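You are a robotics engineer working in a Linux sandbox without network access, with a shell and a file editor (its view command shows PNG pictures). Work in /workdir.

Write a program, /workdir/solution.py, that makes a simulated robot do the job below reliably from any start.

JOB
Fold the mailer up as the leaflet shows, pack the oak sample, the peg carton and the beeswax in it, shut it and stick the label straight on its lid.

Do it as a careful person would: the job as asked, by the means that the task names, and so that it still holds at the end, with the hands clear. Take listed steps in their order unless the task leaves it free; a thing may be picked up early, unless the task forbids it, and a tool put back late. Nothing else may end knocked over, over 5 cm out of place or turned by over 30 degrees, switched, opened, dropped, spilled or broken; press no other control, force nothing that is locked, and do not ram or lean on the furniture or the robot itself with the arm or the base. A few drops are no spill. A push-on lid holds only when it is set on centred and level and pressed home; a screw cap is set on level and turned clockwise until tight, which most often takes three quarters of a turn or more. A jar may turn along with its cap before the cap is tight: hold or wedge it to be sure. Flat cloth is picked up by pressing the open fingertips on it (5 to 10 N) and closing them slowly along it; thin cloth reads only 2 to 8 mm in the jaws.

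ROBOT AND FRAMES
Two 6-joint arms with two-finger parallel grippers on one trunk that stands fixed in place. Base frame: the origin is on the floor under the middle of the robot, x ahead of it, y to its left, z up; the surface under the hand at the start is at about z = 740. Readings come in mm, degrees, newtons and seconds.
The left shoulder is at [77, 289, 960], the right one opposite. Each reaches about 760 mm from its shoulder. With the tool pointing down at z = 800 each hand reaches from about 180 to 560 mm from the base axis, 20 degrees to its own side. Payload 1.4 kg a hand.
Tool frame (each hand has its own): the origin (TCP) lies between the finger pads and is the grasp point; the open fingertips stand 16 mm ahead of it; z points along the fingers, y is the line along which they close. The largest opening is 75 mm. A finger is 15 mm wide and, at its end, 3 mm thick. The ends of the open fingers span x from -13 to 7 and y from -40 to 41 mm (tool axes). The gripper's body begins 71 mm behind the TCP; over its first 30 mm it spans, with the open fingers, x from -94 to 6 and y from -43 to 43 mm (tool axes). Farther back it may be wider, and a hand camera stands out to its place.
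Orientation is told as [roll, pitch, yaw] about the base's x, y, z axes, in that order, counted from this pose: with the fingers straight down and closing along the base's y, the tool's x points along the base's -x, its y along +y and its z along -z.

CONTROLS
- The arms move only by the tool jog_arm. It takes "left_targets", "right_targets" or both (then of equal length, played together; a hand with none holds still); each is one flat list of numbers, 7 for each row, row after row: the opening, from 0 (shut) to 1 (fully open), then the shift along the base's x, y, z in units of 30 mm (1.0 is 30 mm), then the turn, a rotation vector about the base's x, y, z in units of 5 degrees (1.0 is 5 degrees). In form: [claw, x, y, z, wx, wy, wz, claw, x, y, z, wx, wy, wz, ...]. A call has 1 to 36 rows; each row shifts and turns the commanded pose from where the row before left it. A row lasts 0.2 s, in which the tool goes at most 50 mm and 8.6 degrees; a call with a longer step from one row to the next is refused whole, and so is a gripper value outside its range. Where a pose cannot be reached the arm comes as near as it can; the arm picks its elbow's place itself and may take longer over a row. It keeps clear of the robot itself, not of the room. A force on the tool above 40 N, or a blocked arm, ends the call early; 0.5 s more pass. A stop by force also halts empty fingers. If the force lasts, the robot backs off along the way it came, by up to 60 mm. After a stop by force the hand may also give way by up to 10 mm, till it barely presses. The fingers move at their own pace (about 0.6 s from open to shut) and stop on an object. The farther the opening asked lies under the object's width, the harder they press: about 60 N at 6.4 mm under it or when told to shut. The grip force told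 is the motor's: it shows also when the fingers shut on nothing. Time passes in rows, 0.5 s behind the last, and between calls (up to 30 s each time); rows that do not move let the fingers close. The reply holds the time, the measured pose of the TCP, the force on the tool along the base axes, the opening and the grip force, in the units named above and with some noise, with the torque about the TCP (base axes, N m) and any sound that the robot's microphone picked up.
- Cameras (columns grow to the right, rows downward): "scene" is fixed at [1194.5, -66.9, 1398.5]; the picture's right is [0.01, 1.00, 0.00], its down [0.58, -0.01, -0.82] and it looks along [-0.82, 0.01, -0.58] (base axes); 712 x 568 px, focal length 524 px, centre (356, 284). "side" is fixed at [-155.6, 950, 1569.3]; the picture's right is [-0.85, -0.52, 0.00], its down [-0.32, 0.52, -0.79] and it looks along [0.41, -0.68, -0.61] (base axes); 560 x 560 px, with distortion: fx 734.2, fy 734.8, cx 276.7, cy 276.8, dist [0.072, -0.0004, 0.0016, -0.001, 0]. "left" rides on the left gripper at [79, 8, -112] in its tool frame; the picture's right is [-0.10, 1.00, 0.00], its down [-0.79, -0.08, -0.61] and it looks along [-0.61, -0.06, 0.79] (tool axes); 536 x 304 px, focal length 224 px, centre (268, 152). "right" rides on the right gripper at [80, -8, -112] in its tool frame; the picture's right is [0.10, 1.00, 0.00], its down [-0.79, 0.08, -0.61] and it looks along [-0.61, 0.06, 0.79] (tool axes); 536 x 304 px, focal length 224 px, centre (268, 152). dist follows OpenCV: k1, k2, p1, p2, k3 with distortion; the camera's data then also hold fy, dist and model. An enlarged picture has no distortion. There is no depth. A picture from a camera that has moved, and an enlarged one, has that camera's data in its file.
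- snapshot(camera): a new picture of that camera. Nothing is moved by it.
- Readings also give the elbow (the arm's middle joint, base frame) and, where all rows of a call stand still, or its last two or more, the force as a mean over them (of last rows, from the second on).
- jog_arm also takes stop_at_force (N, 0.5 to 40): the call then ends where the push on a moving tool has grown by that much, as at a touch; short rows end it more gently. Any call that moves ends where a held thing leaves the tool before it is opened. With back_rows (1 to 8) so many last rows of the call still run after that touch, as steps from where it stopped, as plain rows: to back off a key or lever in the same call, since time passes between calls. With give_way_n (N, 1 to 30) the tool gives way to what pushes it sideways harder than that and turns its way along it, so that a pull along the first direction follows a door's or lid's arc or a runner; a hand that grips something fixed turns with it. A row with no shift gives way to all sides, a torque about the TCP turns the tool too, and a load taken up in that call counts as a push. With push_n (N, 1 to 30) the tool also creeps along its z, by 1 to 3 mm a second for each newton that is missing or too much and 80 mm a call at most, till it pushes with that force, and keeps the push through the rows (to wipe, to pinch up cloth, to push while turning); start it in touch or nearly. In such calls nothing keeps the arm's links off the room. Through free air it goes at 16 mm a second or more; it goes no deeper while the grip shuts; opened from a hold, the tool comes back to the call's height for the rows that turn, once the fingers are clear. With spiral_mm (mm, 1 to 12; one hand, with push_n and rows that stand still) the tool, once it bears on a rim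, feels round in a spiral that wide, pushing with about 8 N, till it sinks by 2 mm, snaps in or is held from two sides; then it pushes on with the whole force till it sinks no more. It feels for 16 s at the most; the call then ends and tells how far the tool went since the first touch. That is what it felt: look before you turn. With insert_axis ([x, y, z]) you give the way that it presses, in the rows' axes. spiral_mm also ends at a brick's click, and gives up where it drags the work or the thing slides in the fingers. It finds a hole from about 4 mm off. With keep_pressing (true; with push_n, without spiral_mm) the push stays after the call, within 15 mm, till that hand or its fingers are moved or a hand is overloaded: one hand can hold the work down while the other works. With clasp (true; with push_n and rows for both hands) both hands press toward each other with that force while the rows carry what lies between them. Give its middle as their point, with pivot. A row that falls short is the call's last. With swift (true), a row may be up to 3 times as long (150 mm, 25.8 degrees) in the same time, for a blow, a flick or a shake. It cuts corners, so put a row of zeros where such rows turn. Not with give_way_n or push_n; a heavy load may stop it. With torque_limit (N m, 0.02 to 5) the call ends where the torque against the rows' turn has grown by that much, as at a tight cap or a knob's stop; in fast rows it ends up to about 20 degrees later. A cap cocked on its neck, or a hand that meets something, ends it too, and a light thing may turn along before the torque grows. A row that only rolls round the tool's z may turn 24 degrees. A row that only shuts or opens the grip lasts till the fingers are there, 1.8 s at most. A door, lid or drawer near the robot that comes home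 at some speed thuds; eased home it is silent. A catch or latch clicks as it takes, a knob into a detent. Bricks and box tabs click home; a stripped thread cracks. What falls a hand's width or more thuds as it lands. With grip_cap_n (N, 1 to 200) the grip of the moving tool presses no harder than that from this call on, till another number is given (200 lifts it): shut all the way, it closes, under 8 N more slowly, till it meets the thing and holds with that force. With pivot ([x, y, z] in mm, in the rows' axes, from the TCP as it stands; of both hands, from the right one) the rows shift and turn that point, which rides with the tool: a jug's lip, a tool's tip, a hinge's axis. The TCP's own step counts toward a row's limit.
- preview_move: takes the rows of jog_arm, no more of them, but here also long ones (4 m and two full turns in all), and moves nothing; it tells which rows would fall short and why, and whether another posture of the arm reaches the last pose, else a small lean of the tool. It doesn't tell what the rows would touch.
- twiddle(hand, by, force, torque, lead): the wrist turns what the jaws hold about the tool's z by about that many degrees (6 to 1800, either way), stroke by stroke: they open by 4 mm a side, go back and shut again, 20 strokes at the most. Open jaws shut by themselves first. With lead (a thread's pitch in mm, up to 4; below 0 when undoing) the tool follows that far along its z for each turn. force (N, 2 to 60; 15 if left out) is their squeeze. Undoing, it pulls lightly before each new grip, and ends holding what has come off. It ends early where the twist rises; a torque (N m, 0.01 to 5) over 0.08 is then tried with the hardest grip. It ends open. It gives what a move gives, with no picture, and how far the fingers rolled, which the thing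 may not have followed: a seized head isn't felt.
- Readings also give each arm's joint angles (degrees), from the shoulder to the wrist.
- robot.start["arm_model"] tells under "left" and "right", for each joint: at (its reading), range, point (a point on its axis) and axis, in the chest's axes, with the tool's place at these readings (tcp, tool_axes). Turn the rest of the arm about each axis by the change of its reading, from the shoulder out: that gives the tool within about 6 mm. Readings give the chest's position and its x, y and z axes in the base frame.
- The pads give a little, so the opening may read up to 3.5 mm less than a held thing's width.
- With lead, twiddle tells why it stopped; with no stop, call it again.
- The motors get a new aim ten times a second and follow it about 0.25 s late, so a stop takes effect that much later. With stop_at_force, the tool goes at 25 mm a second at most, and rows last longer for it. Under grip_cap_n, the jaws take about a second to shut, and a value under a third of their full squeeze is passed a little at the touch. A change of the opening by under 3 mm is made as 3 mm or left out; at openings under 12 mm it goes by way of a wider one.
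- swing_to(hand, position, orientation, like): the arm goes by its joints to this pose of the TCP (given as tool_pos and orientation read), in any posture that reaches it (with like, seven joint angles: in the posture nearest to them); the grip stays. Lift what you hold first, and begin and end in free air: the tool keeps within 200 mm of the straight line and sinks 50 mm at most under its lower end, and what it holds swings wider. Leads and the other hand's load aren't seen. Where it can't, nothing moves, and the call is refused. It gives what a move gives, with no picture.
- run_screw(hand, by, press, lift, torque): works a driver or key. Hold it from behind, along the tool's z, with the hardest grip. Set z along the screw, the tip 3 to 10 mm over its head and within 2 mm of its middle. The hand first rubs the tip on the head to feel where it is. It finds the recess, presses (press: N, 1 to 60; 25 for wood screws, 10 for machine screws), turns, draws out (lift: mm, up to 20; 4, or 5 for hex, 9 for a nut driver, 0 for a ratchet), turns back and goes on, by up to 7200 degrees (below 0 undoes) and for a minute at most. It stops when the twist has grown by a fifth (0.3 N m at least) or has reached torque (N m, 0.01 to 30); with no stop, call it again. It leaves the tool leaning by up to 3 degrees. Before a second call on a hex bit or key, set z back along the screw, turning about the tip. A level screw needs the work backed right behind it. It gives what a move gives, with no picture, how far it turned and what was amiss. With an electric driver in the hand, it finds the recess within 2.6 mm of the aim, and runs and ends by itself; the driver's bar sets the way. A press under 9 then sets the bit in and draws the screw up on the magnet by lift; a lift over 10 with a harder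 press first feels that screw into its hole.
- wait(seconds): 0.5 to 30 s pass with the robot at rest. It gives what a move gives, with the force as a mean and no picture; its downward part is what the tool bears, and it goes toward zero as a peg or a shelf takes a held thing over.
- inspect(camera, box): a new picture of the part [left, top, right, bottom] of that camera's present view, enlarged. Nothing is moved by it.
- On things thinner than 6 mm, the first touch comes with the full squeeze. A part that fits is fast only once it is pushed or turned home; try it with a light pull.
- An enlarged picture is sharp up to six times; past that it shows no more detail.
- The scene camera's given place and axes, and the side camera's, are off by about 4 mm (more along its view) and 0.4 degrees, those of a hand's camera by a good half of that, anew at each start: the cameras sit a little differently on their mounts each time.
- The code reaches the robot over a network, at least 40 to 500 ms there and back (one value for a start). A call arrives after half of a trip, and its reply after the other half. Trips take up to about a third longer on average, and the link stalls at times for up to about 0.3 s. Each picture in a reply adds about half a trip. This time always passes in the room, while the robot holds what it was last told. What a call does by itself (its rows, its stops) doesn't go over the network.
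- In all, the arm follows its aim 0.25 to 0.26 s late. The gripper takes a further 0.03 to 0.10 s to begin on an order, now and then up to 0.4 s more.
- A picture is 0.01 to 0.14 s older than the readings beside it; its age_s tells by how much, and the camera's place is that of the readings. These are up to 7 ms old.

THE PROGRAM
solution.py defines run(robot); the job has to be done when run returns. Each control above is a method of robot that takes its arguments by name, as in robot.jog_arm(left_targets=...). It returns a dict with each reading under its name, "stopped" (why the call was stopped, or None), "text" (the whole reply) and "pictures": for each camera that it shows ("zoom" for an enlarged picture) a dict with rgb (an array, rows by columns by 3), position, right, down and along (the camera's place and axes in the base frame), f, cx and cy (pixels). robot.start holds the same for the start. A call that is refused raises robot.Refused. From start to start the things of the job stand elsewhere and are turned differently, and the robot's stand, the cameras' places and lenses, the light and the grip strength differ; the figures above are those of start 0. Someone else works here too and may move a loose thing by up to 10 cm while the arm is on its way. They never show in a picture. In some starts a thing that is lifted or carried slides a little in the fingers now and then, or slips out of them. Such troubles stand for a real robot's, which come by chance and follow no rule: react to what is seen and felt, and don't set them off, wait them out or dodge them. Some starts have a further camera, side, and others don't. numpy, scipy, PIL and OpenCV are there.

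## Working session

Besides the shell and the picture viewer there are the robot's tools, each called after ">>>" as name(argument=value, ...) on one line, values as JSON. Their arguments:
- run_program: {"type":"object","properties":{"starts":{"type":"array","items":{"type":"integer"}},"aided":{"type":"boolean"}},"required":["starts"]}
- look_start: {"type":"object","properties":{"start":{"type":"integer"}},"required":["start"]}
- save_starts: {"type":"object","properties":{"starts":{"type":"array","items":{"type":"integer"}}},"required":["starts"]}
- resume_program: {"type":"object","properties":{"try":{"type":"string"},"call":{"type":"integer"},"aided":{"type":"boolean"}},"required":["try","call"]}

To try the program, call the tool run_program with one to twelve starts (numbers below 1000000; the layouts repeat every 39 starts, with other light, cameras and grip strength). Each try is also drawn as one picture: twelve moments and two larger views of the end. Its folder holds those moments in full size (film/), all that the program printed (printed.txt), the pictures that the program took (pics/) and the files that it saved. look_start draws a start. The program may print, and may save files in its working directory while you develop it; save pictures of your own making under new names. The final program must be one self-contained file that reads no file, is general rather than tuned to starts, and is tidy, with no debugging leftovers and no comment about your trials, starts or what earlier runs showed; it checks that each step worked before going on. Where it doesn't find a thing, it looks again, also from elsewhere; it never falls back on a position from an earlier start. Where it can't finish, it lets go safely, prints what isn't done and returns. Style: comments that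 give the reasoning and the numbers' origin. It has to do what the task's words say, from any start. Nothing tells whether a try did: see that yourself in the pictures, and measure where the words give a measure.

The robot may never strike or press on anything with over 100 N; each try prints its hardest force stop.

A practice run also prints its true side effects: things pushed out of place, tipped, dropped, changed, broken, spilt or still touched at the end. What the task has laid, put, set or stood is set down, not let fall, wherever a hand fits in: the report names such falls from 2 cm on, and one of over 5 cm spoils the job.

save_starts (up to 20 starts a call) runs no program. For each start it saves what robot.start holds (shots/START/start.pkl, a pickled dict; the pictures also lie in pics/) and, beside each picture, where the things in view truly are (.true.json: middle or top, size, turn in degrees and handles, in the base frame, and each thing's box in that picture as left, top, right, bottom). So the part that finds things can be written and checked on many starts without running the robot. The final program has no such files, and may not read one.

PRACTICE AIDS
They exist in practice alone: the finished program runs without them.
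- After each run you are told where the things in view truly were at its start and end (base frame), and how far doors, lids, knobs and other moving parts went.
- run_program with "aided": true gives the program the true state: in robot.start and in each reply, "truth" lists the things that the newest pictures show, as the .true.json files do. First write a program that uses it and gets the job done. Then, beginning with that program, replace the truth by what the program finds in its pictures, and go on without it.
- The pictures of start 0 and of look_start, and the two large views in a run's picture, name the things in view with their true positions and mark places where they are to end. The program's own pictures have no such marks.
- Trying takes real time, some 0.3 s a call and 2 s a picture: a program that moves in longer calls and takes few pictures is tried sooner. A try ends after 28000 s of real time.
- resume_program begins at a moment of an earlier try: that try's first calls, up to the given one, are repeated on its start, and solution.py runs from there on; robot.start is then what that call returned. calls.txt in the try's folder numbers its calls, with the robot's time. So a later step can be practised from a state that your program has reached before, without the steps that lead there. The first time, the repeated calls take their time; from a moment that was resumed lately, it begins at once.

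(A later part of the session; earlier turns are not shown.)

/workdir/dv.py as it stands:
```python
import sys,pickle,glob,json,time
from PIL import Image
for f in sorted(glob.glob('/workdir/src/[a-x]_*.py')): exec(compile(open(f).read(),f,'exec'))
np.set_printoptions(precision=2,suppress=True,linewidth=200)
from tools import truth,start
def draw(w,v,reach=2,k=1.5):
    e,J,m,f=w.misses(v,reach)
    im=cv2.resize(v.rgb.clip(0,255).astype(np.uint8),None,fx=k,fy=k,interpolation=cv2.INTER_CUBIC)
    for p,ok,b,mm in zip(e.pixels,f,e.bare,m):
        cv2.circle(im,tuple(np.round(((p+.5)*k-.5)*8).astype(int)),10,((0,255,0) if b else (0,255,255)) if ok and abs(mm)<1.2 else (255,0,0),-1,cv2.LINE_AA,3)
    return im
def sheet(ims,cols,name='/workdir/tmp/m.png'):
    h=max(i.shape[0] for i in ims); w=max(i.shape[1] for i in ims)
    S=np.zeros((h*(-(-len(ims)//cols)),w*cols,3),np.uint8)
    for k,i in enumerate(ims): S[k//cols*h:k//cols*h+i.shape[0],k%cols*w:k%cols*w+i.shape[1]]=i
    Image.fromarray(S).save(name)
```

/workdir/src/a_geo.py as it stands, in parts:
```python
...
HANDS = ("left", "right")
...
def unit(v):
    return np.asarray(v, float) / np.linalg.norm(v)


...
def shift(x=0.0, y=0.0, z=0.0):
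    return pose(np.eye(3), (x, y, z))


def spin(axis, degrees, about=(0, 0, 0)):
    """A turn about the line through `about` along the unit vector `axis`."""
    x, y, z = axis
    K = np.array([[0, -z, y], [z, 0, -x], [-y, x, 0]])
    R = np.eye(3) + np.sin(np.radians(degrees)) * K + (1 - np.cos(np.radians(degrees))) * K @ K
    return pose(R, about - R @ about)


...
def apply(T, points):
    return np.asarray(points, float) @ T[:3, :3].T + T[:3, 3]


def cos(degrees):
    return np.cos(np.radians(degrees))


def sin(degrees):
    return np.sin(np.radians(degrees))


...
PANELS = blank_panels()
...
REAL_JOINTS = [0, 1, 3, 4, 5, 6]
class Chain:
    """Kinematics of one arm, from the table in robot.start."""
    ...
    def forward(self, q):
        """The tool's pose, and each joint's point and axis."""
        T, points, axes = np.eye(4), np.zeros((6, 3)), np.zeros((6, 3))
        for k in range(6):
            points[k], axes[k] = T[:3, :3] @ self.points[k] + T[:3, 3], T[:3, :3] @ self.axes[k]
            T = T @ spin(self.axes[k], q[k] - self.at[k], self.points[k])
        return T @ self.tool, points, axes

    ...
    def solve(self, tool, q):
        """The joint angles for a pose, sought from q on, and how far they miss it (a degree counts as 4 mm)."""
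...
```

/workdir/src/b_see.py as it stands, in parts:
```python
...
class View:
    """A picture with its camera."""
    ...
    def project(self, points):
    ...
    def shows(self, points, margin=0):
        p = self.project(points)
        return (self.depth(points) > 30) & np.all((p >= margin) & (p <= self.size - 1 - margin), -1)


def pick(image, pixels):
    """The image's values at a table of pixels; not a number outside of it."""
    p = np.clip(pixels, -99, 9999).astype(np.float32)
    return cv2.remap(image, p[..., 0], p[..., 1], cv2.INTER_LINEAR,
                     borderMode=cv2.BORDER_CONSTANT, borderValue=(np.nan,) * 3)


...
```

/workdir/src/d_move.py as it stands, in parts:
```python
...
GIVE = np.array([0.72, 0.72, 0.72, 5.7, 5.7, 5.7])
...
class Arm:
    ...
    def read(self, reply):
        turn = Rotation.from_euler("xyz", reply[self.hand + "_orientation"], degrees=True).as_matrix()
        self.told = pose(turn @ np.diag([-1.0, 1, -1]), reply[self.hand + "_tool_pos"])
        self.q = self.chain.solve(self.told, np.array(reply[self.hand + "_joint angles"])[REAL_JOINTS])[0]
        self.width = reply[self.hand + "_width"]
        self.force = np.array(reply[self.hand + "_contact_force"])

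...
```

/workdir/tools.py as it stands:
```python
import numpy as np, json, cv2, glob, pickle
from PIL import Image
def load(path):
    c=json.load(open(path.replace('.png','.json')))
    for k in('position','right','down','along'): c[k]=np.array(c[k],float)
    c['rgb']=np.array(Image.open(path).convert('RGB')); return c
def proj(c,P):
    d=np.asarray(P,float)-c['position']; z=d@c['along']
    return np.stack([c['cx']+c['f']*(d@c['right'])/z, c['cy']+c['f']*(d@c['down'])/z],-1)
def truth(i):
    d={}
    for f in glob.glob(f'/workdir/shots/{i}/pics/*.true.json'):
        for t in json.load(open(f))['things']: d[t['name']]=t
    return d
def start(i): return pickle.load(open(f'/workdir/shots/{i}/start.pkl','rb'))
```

```bash
cd /workdir && for s in 71 46; do grep -E "edge|lift|reach" runs/013_start$s/log.txt | sed 's/M=[^|]*|//; s/hand out of reach, approached as far as the arm can: row . //' | cut -c1-150; done; grep -E "touch|force|reach" runs/013_start7/log.txt | sed 's/M=[^|]*|//; s/hand out of reach, approached as far as the arm can: row . //g' | cut -c1-220 | head -24
```

```text
   13 ["right (row 4: the arm would meet the robot's body; short by 3.0 mm and 1.0 degrees)"]
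18 t=15 edge 3 2:  r at[  32.3 -127.7    1.7] err[ 7.3 -0.2  1.7] F[ 4.3 -5.9  5.2] w74.9 
19 t=15    lift:  r at[  30.  -120.9   11.2] err[5.  6.1 1.2] F[-1.5 -0.7 -2.9] w74.9 
24 t=19 edge 3 4:  r at[  32.6 -129.4    1.6] err[ 7.6 -1.9  1.6] F[ 3.  -5.2  5.2] w74.9 
25 t=20    lift:  r at[  30.5 -124.7    5.6] err[ 5.5  2.3 -4.4] F[-0.1 -5.4 -5.5] w74.9 fw=2
30 t=24 edge 8 2:  r at[  26.2 -129.1    1.9] err[ 1.2 -1.6  1.9] F[ 7.1 -4.5  3.9] w74.9 
31 t=24    lift:  r at[  24.  -122.    11.2] err[-1.   5.   1.2] F[ 0.1 -1.  -3.1] w74.9 fw=1
36 t=28 edge 8 4:  r at[  27.5 -126.2    1.8] err[2.5 1.3 1.8] F[ 1.3 -5.4  2.8] w74.9 fw=1
37 t=29    lift:  r at[  27.  -125.3    8.4] err[ 2.   1.7 -1.6] F[-3.  -3.5 -6. ] w74.9 fw=6
42 t=32 edge 14 2:  r at[  29.1 -131.5    2.2] err[ 4.1 -4.   2.2] F[-0.5 -4.   5. ] w74.9 
43 t=33    lift:  r at[  24.9 -119.3   12.3] err[-0.1  7.7  2.3] F[-6.8  1.3 -4.7] w74.9 
   44 ["right (row 2: the arm would meet the robot's body; short by 6.0 mm and 1.0 degrees)"]
48 t=37 edge 14 4:  r at[  25.5 -126.4    2.2] err[0.5 1.1 2.2] F[ 2.4 -6.1  6. ] w74.9 
49 t=38    lift:  r at[  24.5 -125.1    8. ] err[-0.5  1.9 -2. ] F[-4.2 -3.6 -5.5] w74.9 fw=4
   51 ["right (row 1: the arm would meet the robot's body; short by 3.0 mm and 4.0 degrees)"]
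   54 ["right (row 1: the arm would meet the robot's body; short by 12.0 mm and 1.0 degrees)"]
54 t=41 edge 22 2:  r at[  20.9 -131.3   23.5] err[-4.1 -3.8 23.5] F[-3.2  1.6 -1.5] w74.9 
55 t=42    lift:  r at[  16.9 -130.9   46.6] err[-8.1 -3.9 36.6] F[-2.6  2.  -3.3] w74.9 
   56 ["right (row 2: the arm would meet the robot's body; short by 13.0 mm and 1.0 degrees)"]
   57 ["right (row 3: the arm would meet the robot's body; short by 5.0 mm and 0.0 degrees)"]
   60 ["right (row 1: the arm would meet the robot's body; short by 12.0 mm and 1.0 degrees)"]
60 t=45 edge 22 4:  r at[  26.  -132.8   39.1] err[ 1.  -5.3 39.1] F[0.5 0.1 1.6] w74.9 
61 t=46    lift:  r at[  25.9 -132.2   56.1] err[ 0.9 -5.2 46.1] F[ 0.5  1.7 -3.4] w74.9 
   62 ["right (row 2: the arm would meet the robot's body; short by 9.0 mm and 1.0 degrees)"]
18 t=23 edge 22 4:  r at[  25.  -125.3    2.5] err[-0.   2.2  2.5] F[-2.6 -5.7  3.5] w75.0 
19 t=24    lift:  r at[  24.6 -124.6    7.7] err[-0.4  2.4 -2.3] F[-2.3 -2.  -5.2] w75.0 fw=4
   20 ["right (row 2: the arm would meet the robot's body; short by 10.0 mm and 1.0 degrees)"]
24 t=29 edge 22 2:  r at[  23.6 -126.4    3.7] err[-1.4  1.1  3.7] F[ 4.  -8.6  4.2] w75.0 
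25 t=30    lift:  r at[  19.5 -111.5    9.8] err[-5.5 15.5 -0.2] F[-4.2  1.  -2.1] w75.0 
30 t=36 edge 14 4:  r at[  24.5 -125.8    1.3] err[-0.5  1.7  1.3] F[  4.9 -10.4   2.7] w75.0 
31 t=38    lift:  r at[  24.  -125.1    3.6] err[-1.   1.9 -6.4] F[ 0.  -4.7 -3.8] w75.0 fw=1
36 t=43 edge 14 2:  r at[  25.3 -126.4    1.3] err[0.3 1.1 1.3] F[-0.3 -3.9  2.9] w75.0 
37 t=44    lift:  r at[  25.2 -125.6    3.9] err[ 0.2  1.4 -6.1] F[-0.2 -3.6 -4.9] w75.0 fw=2
42 t=50 edge 8 4:  r at[  25.2 -125.1    0.9] err[0.2 2.4 0.9] F[ 2.9 -8.8  1.1] w75.0 
   43 ['right (row 1: the arm would meet the other arm; short by 4.0 mm and 0.0 degrees)']
43 t=51    lift:  r at[  24.7 -124.9    2.7] err[-0.3  2.1 -7.3] F[-0.4 -5.6 -2.9] w75.0 fw=1
48 t=57 edge 8 2:  r at[  23.9 -125.7    0.7] err[-1.1  1.8  0.7] F[ 6.3 -7.4  3.7] w75.0 fw=1
49 t=58    lift:  r at[  23.7 -125.3    3.1] err[-1.3  1.7 -6.9] F[-1.8 -0.1 -5. ] w75.0 fw=3
   54 ['right (row 3: the arm would meet the other arm; short by 8.0 mm and 2.0 degrees)']
54 t=63 edge 3 4:  r at[  24.3 -126.8    0.5] err[-0.7  0.7  0.5] F[-1.4 -1.3  1.5] w75.0 fw=1
   55 ['right (row 1: the arm would meet the other arm; short by 14.0 mm and 1.0 degrees)']
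55 t=65    lift:  r at[  24.  -126.7   -0. ] err[ -1.    0.3 -10. ] F[ 0.4 -3.3  2.6] w75.0 fw=1
60 t=70 edge 3 2:  r at[  26.8 -140.3    1.8] err[  1.8 -12.8   1.8] F[ 4.5 -9.3  9.7] w74.5 
61 t=71    lift:  r at[  26.5 -139.8    2.3] err[  1.5 -12.8  -7.7] F[-2.4 -3.6  4.3] w74.6 
17 t=12 touch (0, -3):  l at[-191.5 -138.7    0.5] err[-1.4 -1.8  0.5] F[-2.4 -1.3  8.6] w74.8 | r at[ 190.6 -140.3    0.7] err[ 0.6 -3.2  0.7] F[1.9 0.2 9.6] w74.8 
23 t=16 touch (0, -12):  l at[-190.5 -138.4    1.6] err[-0.5 -1.5  1.6] F[ 0.2 -0.9 11.7] w74.8 | r at[ 189.6 -139.8    1.5] err[-0.3 -2.7  1.5] F[ 1.  -0.9 10.8] w74.8 
   25 ["left (row 2: the arm would meet the robot's body; short by 8.0 mm and 6.0 degrees)"]
   26 ["left (row 1: the arm would meet the robot's body; short by 25.0 mm and 1.0 degrees)"]
   27 ["left (row 1: the arm would meet the robot's body; short by 18.0 mm and 3.0 degrees)", "right (row 1: the arm would meet the robot's body; short by 8.0 mm and 1.0 degrees)"]
29 t=19 touch (0, -25):  l at[-190.8 -137.3   20.5] err[-0.8 -0.4 20.5] F[ 1.1  2.5 -0.7] w75.1 | r at[ 190.7 -139.9    2.3] err[ 0.8 -2.8  2.3] F[ 0.8 -1.4  6.7] w74.8 
35 t=24 touch (25, -5):  l at[-196.9 -137.5   21.4] err[-6.9 -0.6 21.4] F[0.4 1.1 1.8] w75.1 | r at[ 192.7 -135.6    3.5] err[2.7 1.5 3.5] F[ 0.8 -2.1 14.1] w75.1 
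41 t=29 touch (-15, -5):  l at[-189.1 -134.1   15.3] err[ 0.9  2.8 15.3] F[-1.1  1.4  2.7] w75.1 | r at[ 187.8 -137.     3. ] err[-2.1  0.1  3. ] F[-0.  -0.5 12. ] w74.8 
44 t=33 force (0, 0, -8):  l at[-200.  -139.9   13. ] err[-10.  -3.  13.] F[ 0.4 -0.2  1.9] w75.1 | r at[ 189.6 -141.2    1.2] err[-0.3 -4.1  1.2] F[ 2.5 -2.  14.2] w74.8 
45 t=34 force (0, 0, -16):  l at[-200.9 -146.2    7.7] err[-10.9  -9.3   7.7] F[-0.8  1.3  1. ] w75.1 | r at[ 189.  -141.7    0.8] err[-1.  -4.6  0.8] F[ 2.6  0.3 19.4] w74.8 
46 t=36 force (0, 0, -24):  l at[-201.3 -152.     4.7] err[-11.2 -15.1   4.7] F[-0.1  1.1  2.6] w75.1 | r at[ 188.7 -142.3    0.5] err[-1.2 -5.2  0.5] F[ 1.3  1.4 25.7] w74.5 
47 t=37 force (0, 3, -24):  l at[-173.8 -109.9   10.8] err[16.3 27.  10.8] F[ 0.3 -0.  -1.1] w75.1 | r at[ 190.3 -139.8    1.2] err[ 0.4 -2.7  1.2] F[ 0.7 -2.8 20. ] w75.1 
48 t=38 force (0, 6, -24):  l at[-165.   -84.1   18.8] err[25.1 52.8 18.8] F[ 0.1 -1.  -1.6] w75.1 | r at[ 190.6 -138.7    1.4] err[ 0.6 -1.7  1.4] F[-0.2 -6.7 17.3] w75.1 
49 t=39 force (0, 9, -24):  l at[-155.7  -63.1   25. ] err[34.4 73.8 25. ] F[ 1.  -1.1 -3.6] w75.1 | r at[ 191.2 -137.3    1.4] err[ 1.3 -0.3  1.4] F[-1.2 -9.7 17.8] w75.1 
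   50 ["left (row 4: the arm would meet the robot's body; short by 28.0 mm and 6.0 degrees)", "right (row 4: the arm would meet the robot's body; short by 18.0 mm and 4.0 degrees)"]
50 t=41 force (0, -3, -24):  l at[-206.6 -151.2    8.3] err[-16.5 -14.3   8.3] F[-0.7  0.3  2.1] w75.1 | r at[ 188.8 -142.     0.5] err[-1.1 -4.9  0.5] F[-0.1  2.1 21.7] w74.5 
   51 ["left (row 1: the arm would meet the robot's body; short by 21.0 mm and 5.0 degrees)", "right (row 1: the arm would meet the robot's body; short by 24.0 mm and 5.0 degrees)"]
51 t=41 force (0, -6, -24):  l at[-206.6 -151.2    8.3] err[-16.5 -14.3   8.3] F[-0.3  1.9  1.6] w75.1 | r at[ 189.1 -141.8    0.5] err[-0.8 -4.7  0.5] F[ 0.1  1.5 22.1] w74.5 
   52 ["left (row 1: the arm would meet the robot's body; short by 21.0 mm and 5.0 degrees)", "right (row 1: the arm would meet the robot's body; short by 25.0 mm and 5.0 degrees)"]
52 t=42 force (0, -9, -24):  l at[-206.8 -151.3    8. ] err[-16.7 -14.4   8. ] F[0.1 0.8 3.7] w75.1 | r at[ 189.1 -141.7    0.5] err[-0.8 -4.6  0.5] F[-0.7  1.3 22.1] w74.5 
   53 ['stops so far: 1, the hardest at 51 N', 'stopped in row 5 (right hand): the force on the tool passed its limit at 51 N (the readings are from after the stop); the commanded pose is now the measured one']
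53 t=44 force (0, 0, -24):  l at[-158.7  -89.2    2.8] err[31.4 47.7  2.8] F[ 2.1  1.4 -0.7] w75.1 | r at[ 192.7 -145.5    2.2] err[ 2.7 -8.4  2.2] F[-0.9 -0.7  3.6] w75.1 
54 t=45 force (4, 0, -24):  l at[-153.2  -91.     2.5] err[36.9 45.9  2.5] F[-3.3  1.7  3.4] w74.8 | r at[ 198.8 -146.3    1.8] err[ 8.9 -9.2  1.8] F[-4.9  1.9  7.6] w74.8 
   55 ["right (row 1: the arm would meet the robot's body; short by 15.0 mm and 4.0 degrees)", 'stops so far: 1, the hardest at 51 N']
```

```bash
cd /workdir
cat > body.py <<'EOF'
"""Point-cloud model of an arm for offline clearance checks."""
from dv import *
from scipy.spatial import ConvexHull, cKDTree
def surf(V,step=7):
    V=np.array(V,float); H=ConvexHull(V); out=[]
    for a,b,c in V[H.simplices]:
        n=int(max(np.linalg.norm(b-a),np.linalg.norm(c-a),np.linalg.norm(b-c))/step)+1
        out+=[a+(b-a)*i/n+(c-a)*j/n for i in range(n+1) for j in range(n+1-i)]
    out=np.array(out); _,k=np.unique(np.round(out/step*1.3),axis=0,return_index=True); return np.vstack([out[k],V[H.vertices]])
def box(x,y,z): return [(a,b,c) for a in x for b in y for c in z]
def cyl(a,b,r):
    a,b=np.array(a,float),np.array(b,float); d=unit(b-a); e=unit(np.cross(d,[.3,.5,.81])); f=np.cross(d,e)
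    return [p+r*(cos(t)*e+sin(t)*f) for p in(a,b) for t in range(0,360,30)]
FINGER=np.vstack([surf(box((-8.5,7),(0,4),(16.3,))+box((-33,7),(0,),(-10,))+box((-15,7),(8,),(-10,)),3),
  surf(box((-33,7),(0,),(-10,))+box((-15,7),(8,),(-10,))+[(-56,0,-27),(-98,0,-45),(-98,0,-62),(7,0,-62),(7,28,-62),(-60,28,-62),(-98,10,-62)],5)])
PALM=np.vstack([surf(box((-94,6),(-43,43),(-62,-101))),surf(cyl((-44,0,-100),(-44,0,-135),33))])
def CAM(s): return np.vstack([surf(box((64,96),(8*s-16,8*s+16),(-98,-130))),surf(box((0,70),(8*s-12,8*s+12),(-105,-130)))])
CAMS={'left':CAM(1),'right':CAM(-1)}
def hand_points(tool,width,hand):
    f=FINGER+width/2*Y
    return dict(finger=apply(tool,np.vstack([f,f*(1,-1,1)])),palm=apply(tool,PALM),cam=apply(tool,CAMS[hand]))
UC=surf(cyl((0,0,0),(0,0,1),1),.25)
def tube(a,b,r):
    d=b-a; L=np.linalg.norm(d); e=unit(np.cross(d,[.3,.5,.81])); f=np.cross(d/L,e); t=np.linspace(0,1,int(L/12)+2)[:,None,None]; an=np.arange(0,360,20.)[None,:,None]
    side=(a+d*t+r*(cos(an)*e+sin(an)*f)).reshape(-1,3); caps=[(p+k*r*(cos(an)*e+sin(an)*f)).reshape(-1,3) for p in(a,b) for k in(.3,.65)]
    return np.vstack([side]+caps)
def arm_points(ch,q,width,hand):
    T,p,a=ch.forward(q); out=hand_points(T,width,hand); c5=apply(T,(-44,0,-164))
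    out['wrist']=np.vstack([tube(c5-a[4]*32,c5+a[4]*48,32),tube(p[3]-a[3]*38,p[3]+a[3]*38,32),tube(p[3],c5,30)])
    out['fore']=tube(p[3],p[2]+(np.cross(a[2],p[3]-p[2]))*-0.1,32)
    return out
def gap(A,B):
    best=(1e9,None,None)
    for k,b in B.items():
        t=cKDTree(b)
        for j,a in A.items():
            dd=t.query(a,distance_upper_bound=120)[0].min()
            if dd<best[0]: best=(dd,j,k)
    return best
def bar(A):
    return min((np.linalg.norm(np.maximum(np.maximum((-60,-430,800)-p,p-(150,430,865)),0),axis=1).min(),k) for k,p in A.items())
if __name__=='__main__':
    ims=[]
    for i,c in((7,'scene'),(32,'side'),(26,'scene'),(4,'side')):
        s=start(i); v=View(s['pictures'][c]); pts=[]
        for h in HANDS:
            ch=Chain(s,h); pts+=list(arm_points(ch,ch.at,75,h).values()) if h=='left' or c=='scene' else []
        p=v.project(np.vstack(pts)); lo=np.maximum(p.min(0)-20,0).astype(int); hi=(p.max(0)+20).astype(int); k=760/max(hi-lo)
        im=cv2.resize((v.rgb[lo[1]:hi[1],lo[0]:hi[0]]*1.5).clip(0,255).astype(np.uint8),None,fx=k,fy=k,interpolation=cv2.INTER_CUBIC)
        for P in pts:
            cv2.polylines(im,[cv2.convexHull(((v.project(P)-lo+.5)*k).astype(np.int32))],True,(255,255,0),1)
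        ims.append(im)
    sheet(ims,2)
EOF
python3 body.py
```

```text
(no output)
```

View /workdir/tmp/m.png

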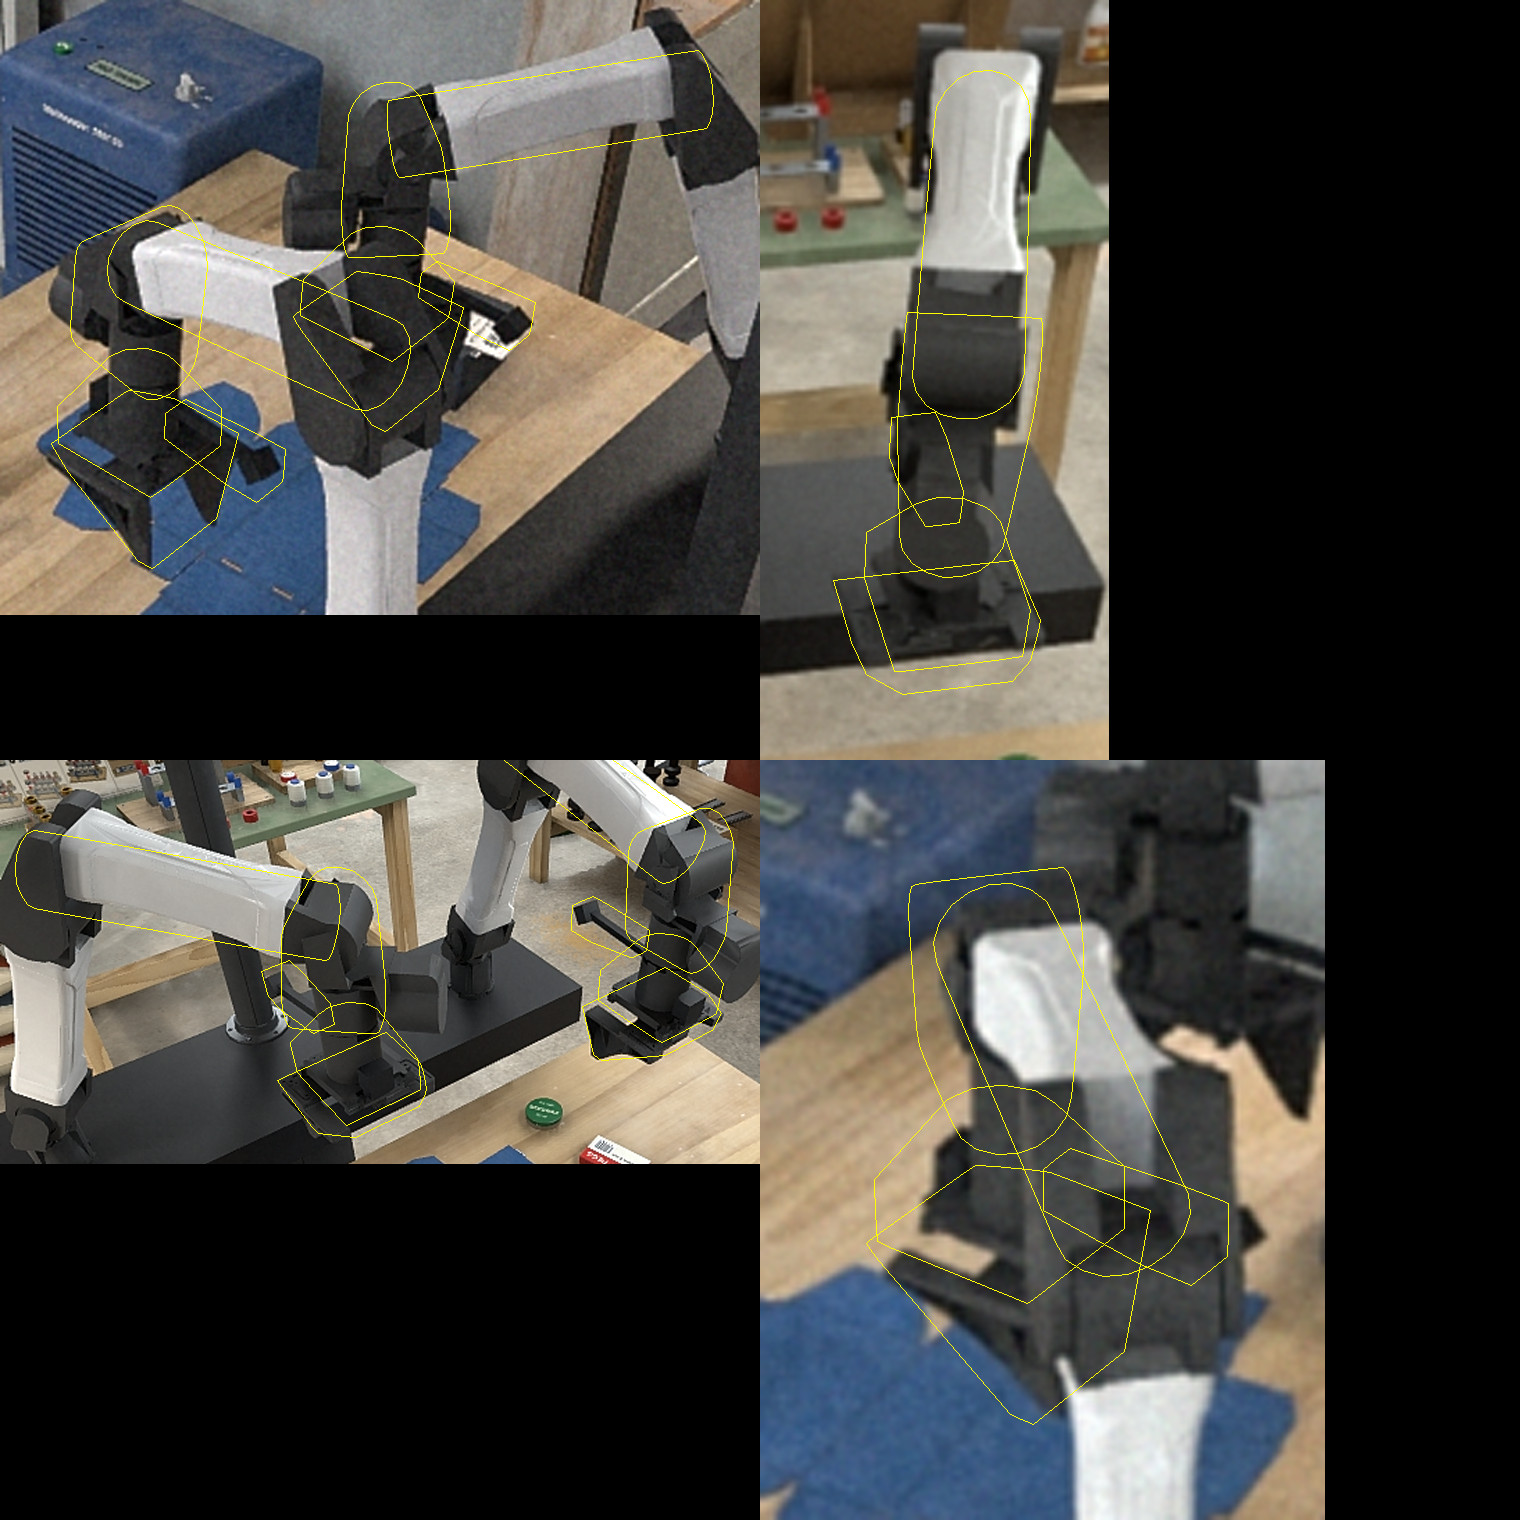

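```bash
cd /workdir && sed -i 's/tube(c5-a\[4\]\*32,c5+a\[4\]\*48,32)/tube(c5-a[4]*32,c5+a[4]*98,31)/; s/box((0,70),(8\*s-12/box((-15,70),(8*s-12/' body.py && cat > t3.py <<'EOF'
from body import *
for f in sorted(glob.glob('runs/01[23]_*/log.pkl')):
    D=pickle.load(open(f,'rb')); ch={h:Chain(D['start'],h) for h in HANDS}; bad=0; ok=[]
    for l in D['log']:
        r=l['r']; A={};C={}
        for h in HANDS:
            q=np.array(r[h+'_joint angles'])[REAL_JOINTS]; A[h]=arm_points(ch[h],q,r[h+'_width'],h)
            C[h]=arm_points(ch[h],ch[h].solve(l[h][0],q)[0],r[h+'_width'],h)
        g=gap(C['left'],C['right']); b=min(bar(C[h]) for h in HANDS)
        if 'would meet' in r['text']:
            t=[x for x in r['text'].split('\n') if 'would meet' in x][0]
            print(f[5:16],l['n'],t[t.index('meet'):],'| cmd',round(g[0]),g[1:],round(b[0]),b[1],'| prev min',np.round(np.min(ok,0))); bad+=1
            if bad>1: break
        else: ok.append((g[0],b[0]))
    else: print(f[5:16],'ok',np.round(np.min(ok,0)))
EOF
python3 t3.py
```

```text
012_start26 22 meet the other arm; short by 5.0 mm and 1.0 degrees) | cmd 1 ('finger', 'finger') 25 wrist | prev min [ 2. 15.]
012_start26 24 meet the other arm; short by 12.0 mm and 1.0 degrees) | cmd 0 ('palm', 'finger') 35 wrist | prev min [ 2. 15.]
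012_start32 ok [ 1. 11.]
012_start7/ 28 meet the other arm; short by 5.0 mm and 0.0 degrees) | cmd 2 ('palm', 'finger') 78 finger | prev min [ 0. 20.]
012_start7/ ok [ 0. 20.]
012_start71 ok [ 2. 14.]
013_start46 20 meet the robot's body; short by 10.0 mm and 1.0 degrees) | cmd 46 ('palm', 'finger') 10 finger | prev min [ 3. 11.]
013_start46 43 meet the other arm; short by 4.0 mm and 0.0 degrees) | cmd 0 ('palm', 'finger') 56 wrist | prev min [ 0. 11.]
013_start7/ 25 meet the robot's body; short by 8.0 mm and 6.0 degrees) | cmd 1000000000 (None, None) 3 finger | prev min [50.  9.]
013_start7/ 26 meet the robot's body; short by 25.0 mm and 1.0 degrees) | cmd 1000000000 (None, None) 0 finger | prev min [50.  9.]
013_start71 13 meet the robot's body; short by 3.0 mm and 1.0 degrees) | cmd 76 ('palm', 'finger') 9 finger | prev min [54. 98.]
013_start71 44 meet the robot's body; short by 6.0 mm and 1.0 degrees) | cmd 57 ('palm', 'finger') 6 finger | prev min [12.  9.]
```

```bash
cd /workdir && cat > t5.py <<'EOF'
from dv import *
ims=[]; K=.42
for i in range(39):
    s=start(i); t=truth(i); m=t['mailer']
    # top view from the best fixed camera
    gx,gy=np.meshgrid(np.arange(850,100,-1/K),np.arange(620,-640,-1/K),indexing='ij'); P=np.stack([gx,gy,np.full_like(gx,740)],-1)
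    c=max([k for k in s['pictures'] if k not in HANDS],key=lambda k:View(s['pictures'][k]).shows(P[::9,::9]).mean()+(k=='scene')*.1)
    v=View(s['pictures'][c]); im=np.nan_to_num(pick(v.rgb*1.3,v.project(P))).clip(0,255).astype(np.uint8)
    px=lambda p:np.round(np.c_[(620-p[:,1])*K,(850-p[:,0])*K]).astype(np.int32)
    def rect(c,size,yaw,col): cv2.polylines(im,[px(apply(shift(*c)@spin(Z,yaw),[(a*size[0]/2,b*size[1]/2,0) for a,b in((1,1),(1,-1),(-1,-1),(-1,1))]))],True,col,1)
    for k in('oak sample','peg carton','beeswax','label'):
        if k in t: rect(t[k]['centre'],t[k]['size'],t[k]['yaw'],(255,0,0))
    for T,col in((shift(*m['centre'])@spin(Z,m['yaw']),(0,255,255)),(shift(400,0,0)@spin(Z,-90),(255,255,0))):
        M=np.zeros(im.shape[:2],np.uint8)
        for p in PANELS.values(): cv2.fillPoly(M,[px(apply(T,p[3]))],1)
        cv2.drawContours(im,cv2.findContours(cv2.morphologyEx(M,cv2.MORPH_CLOSE,np.ones((3,3))),cv2.RETR_EXTERNAL,cv2.CHAIN_APPROX_NONE)[0],-1,col,1)
    cv2.putText(im,str(i),(5,20),0,.7,(255,255,0),2); ims.append(cv2.resize(im,None,fx=.76,fy=.76,interpolation=cv2.INTER_AREA))
sheet(ims,5)
EOF
python3 t5.py
```

```text
(no output)
```

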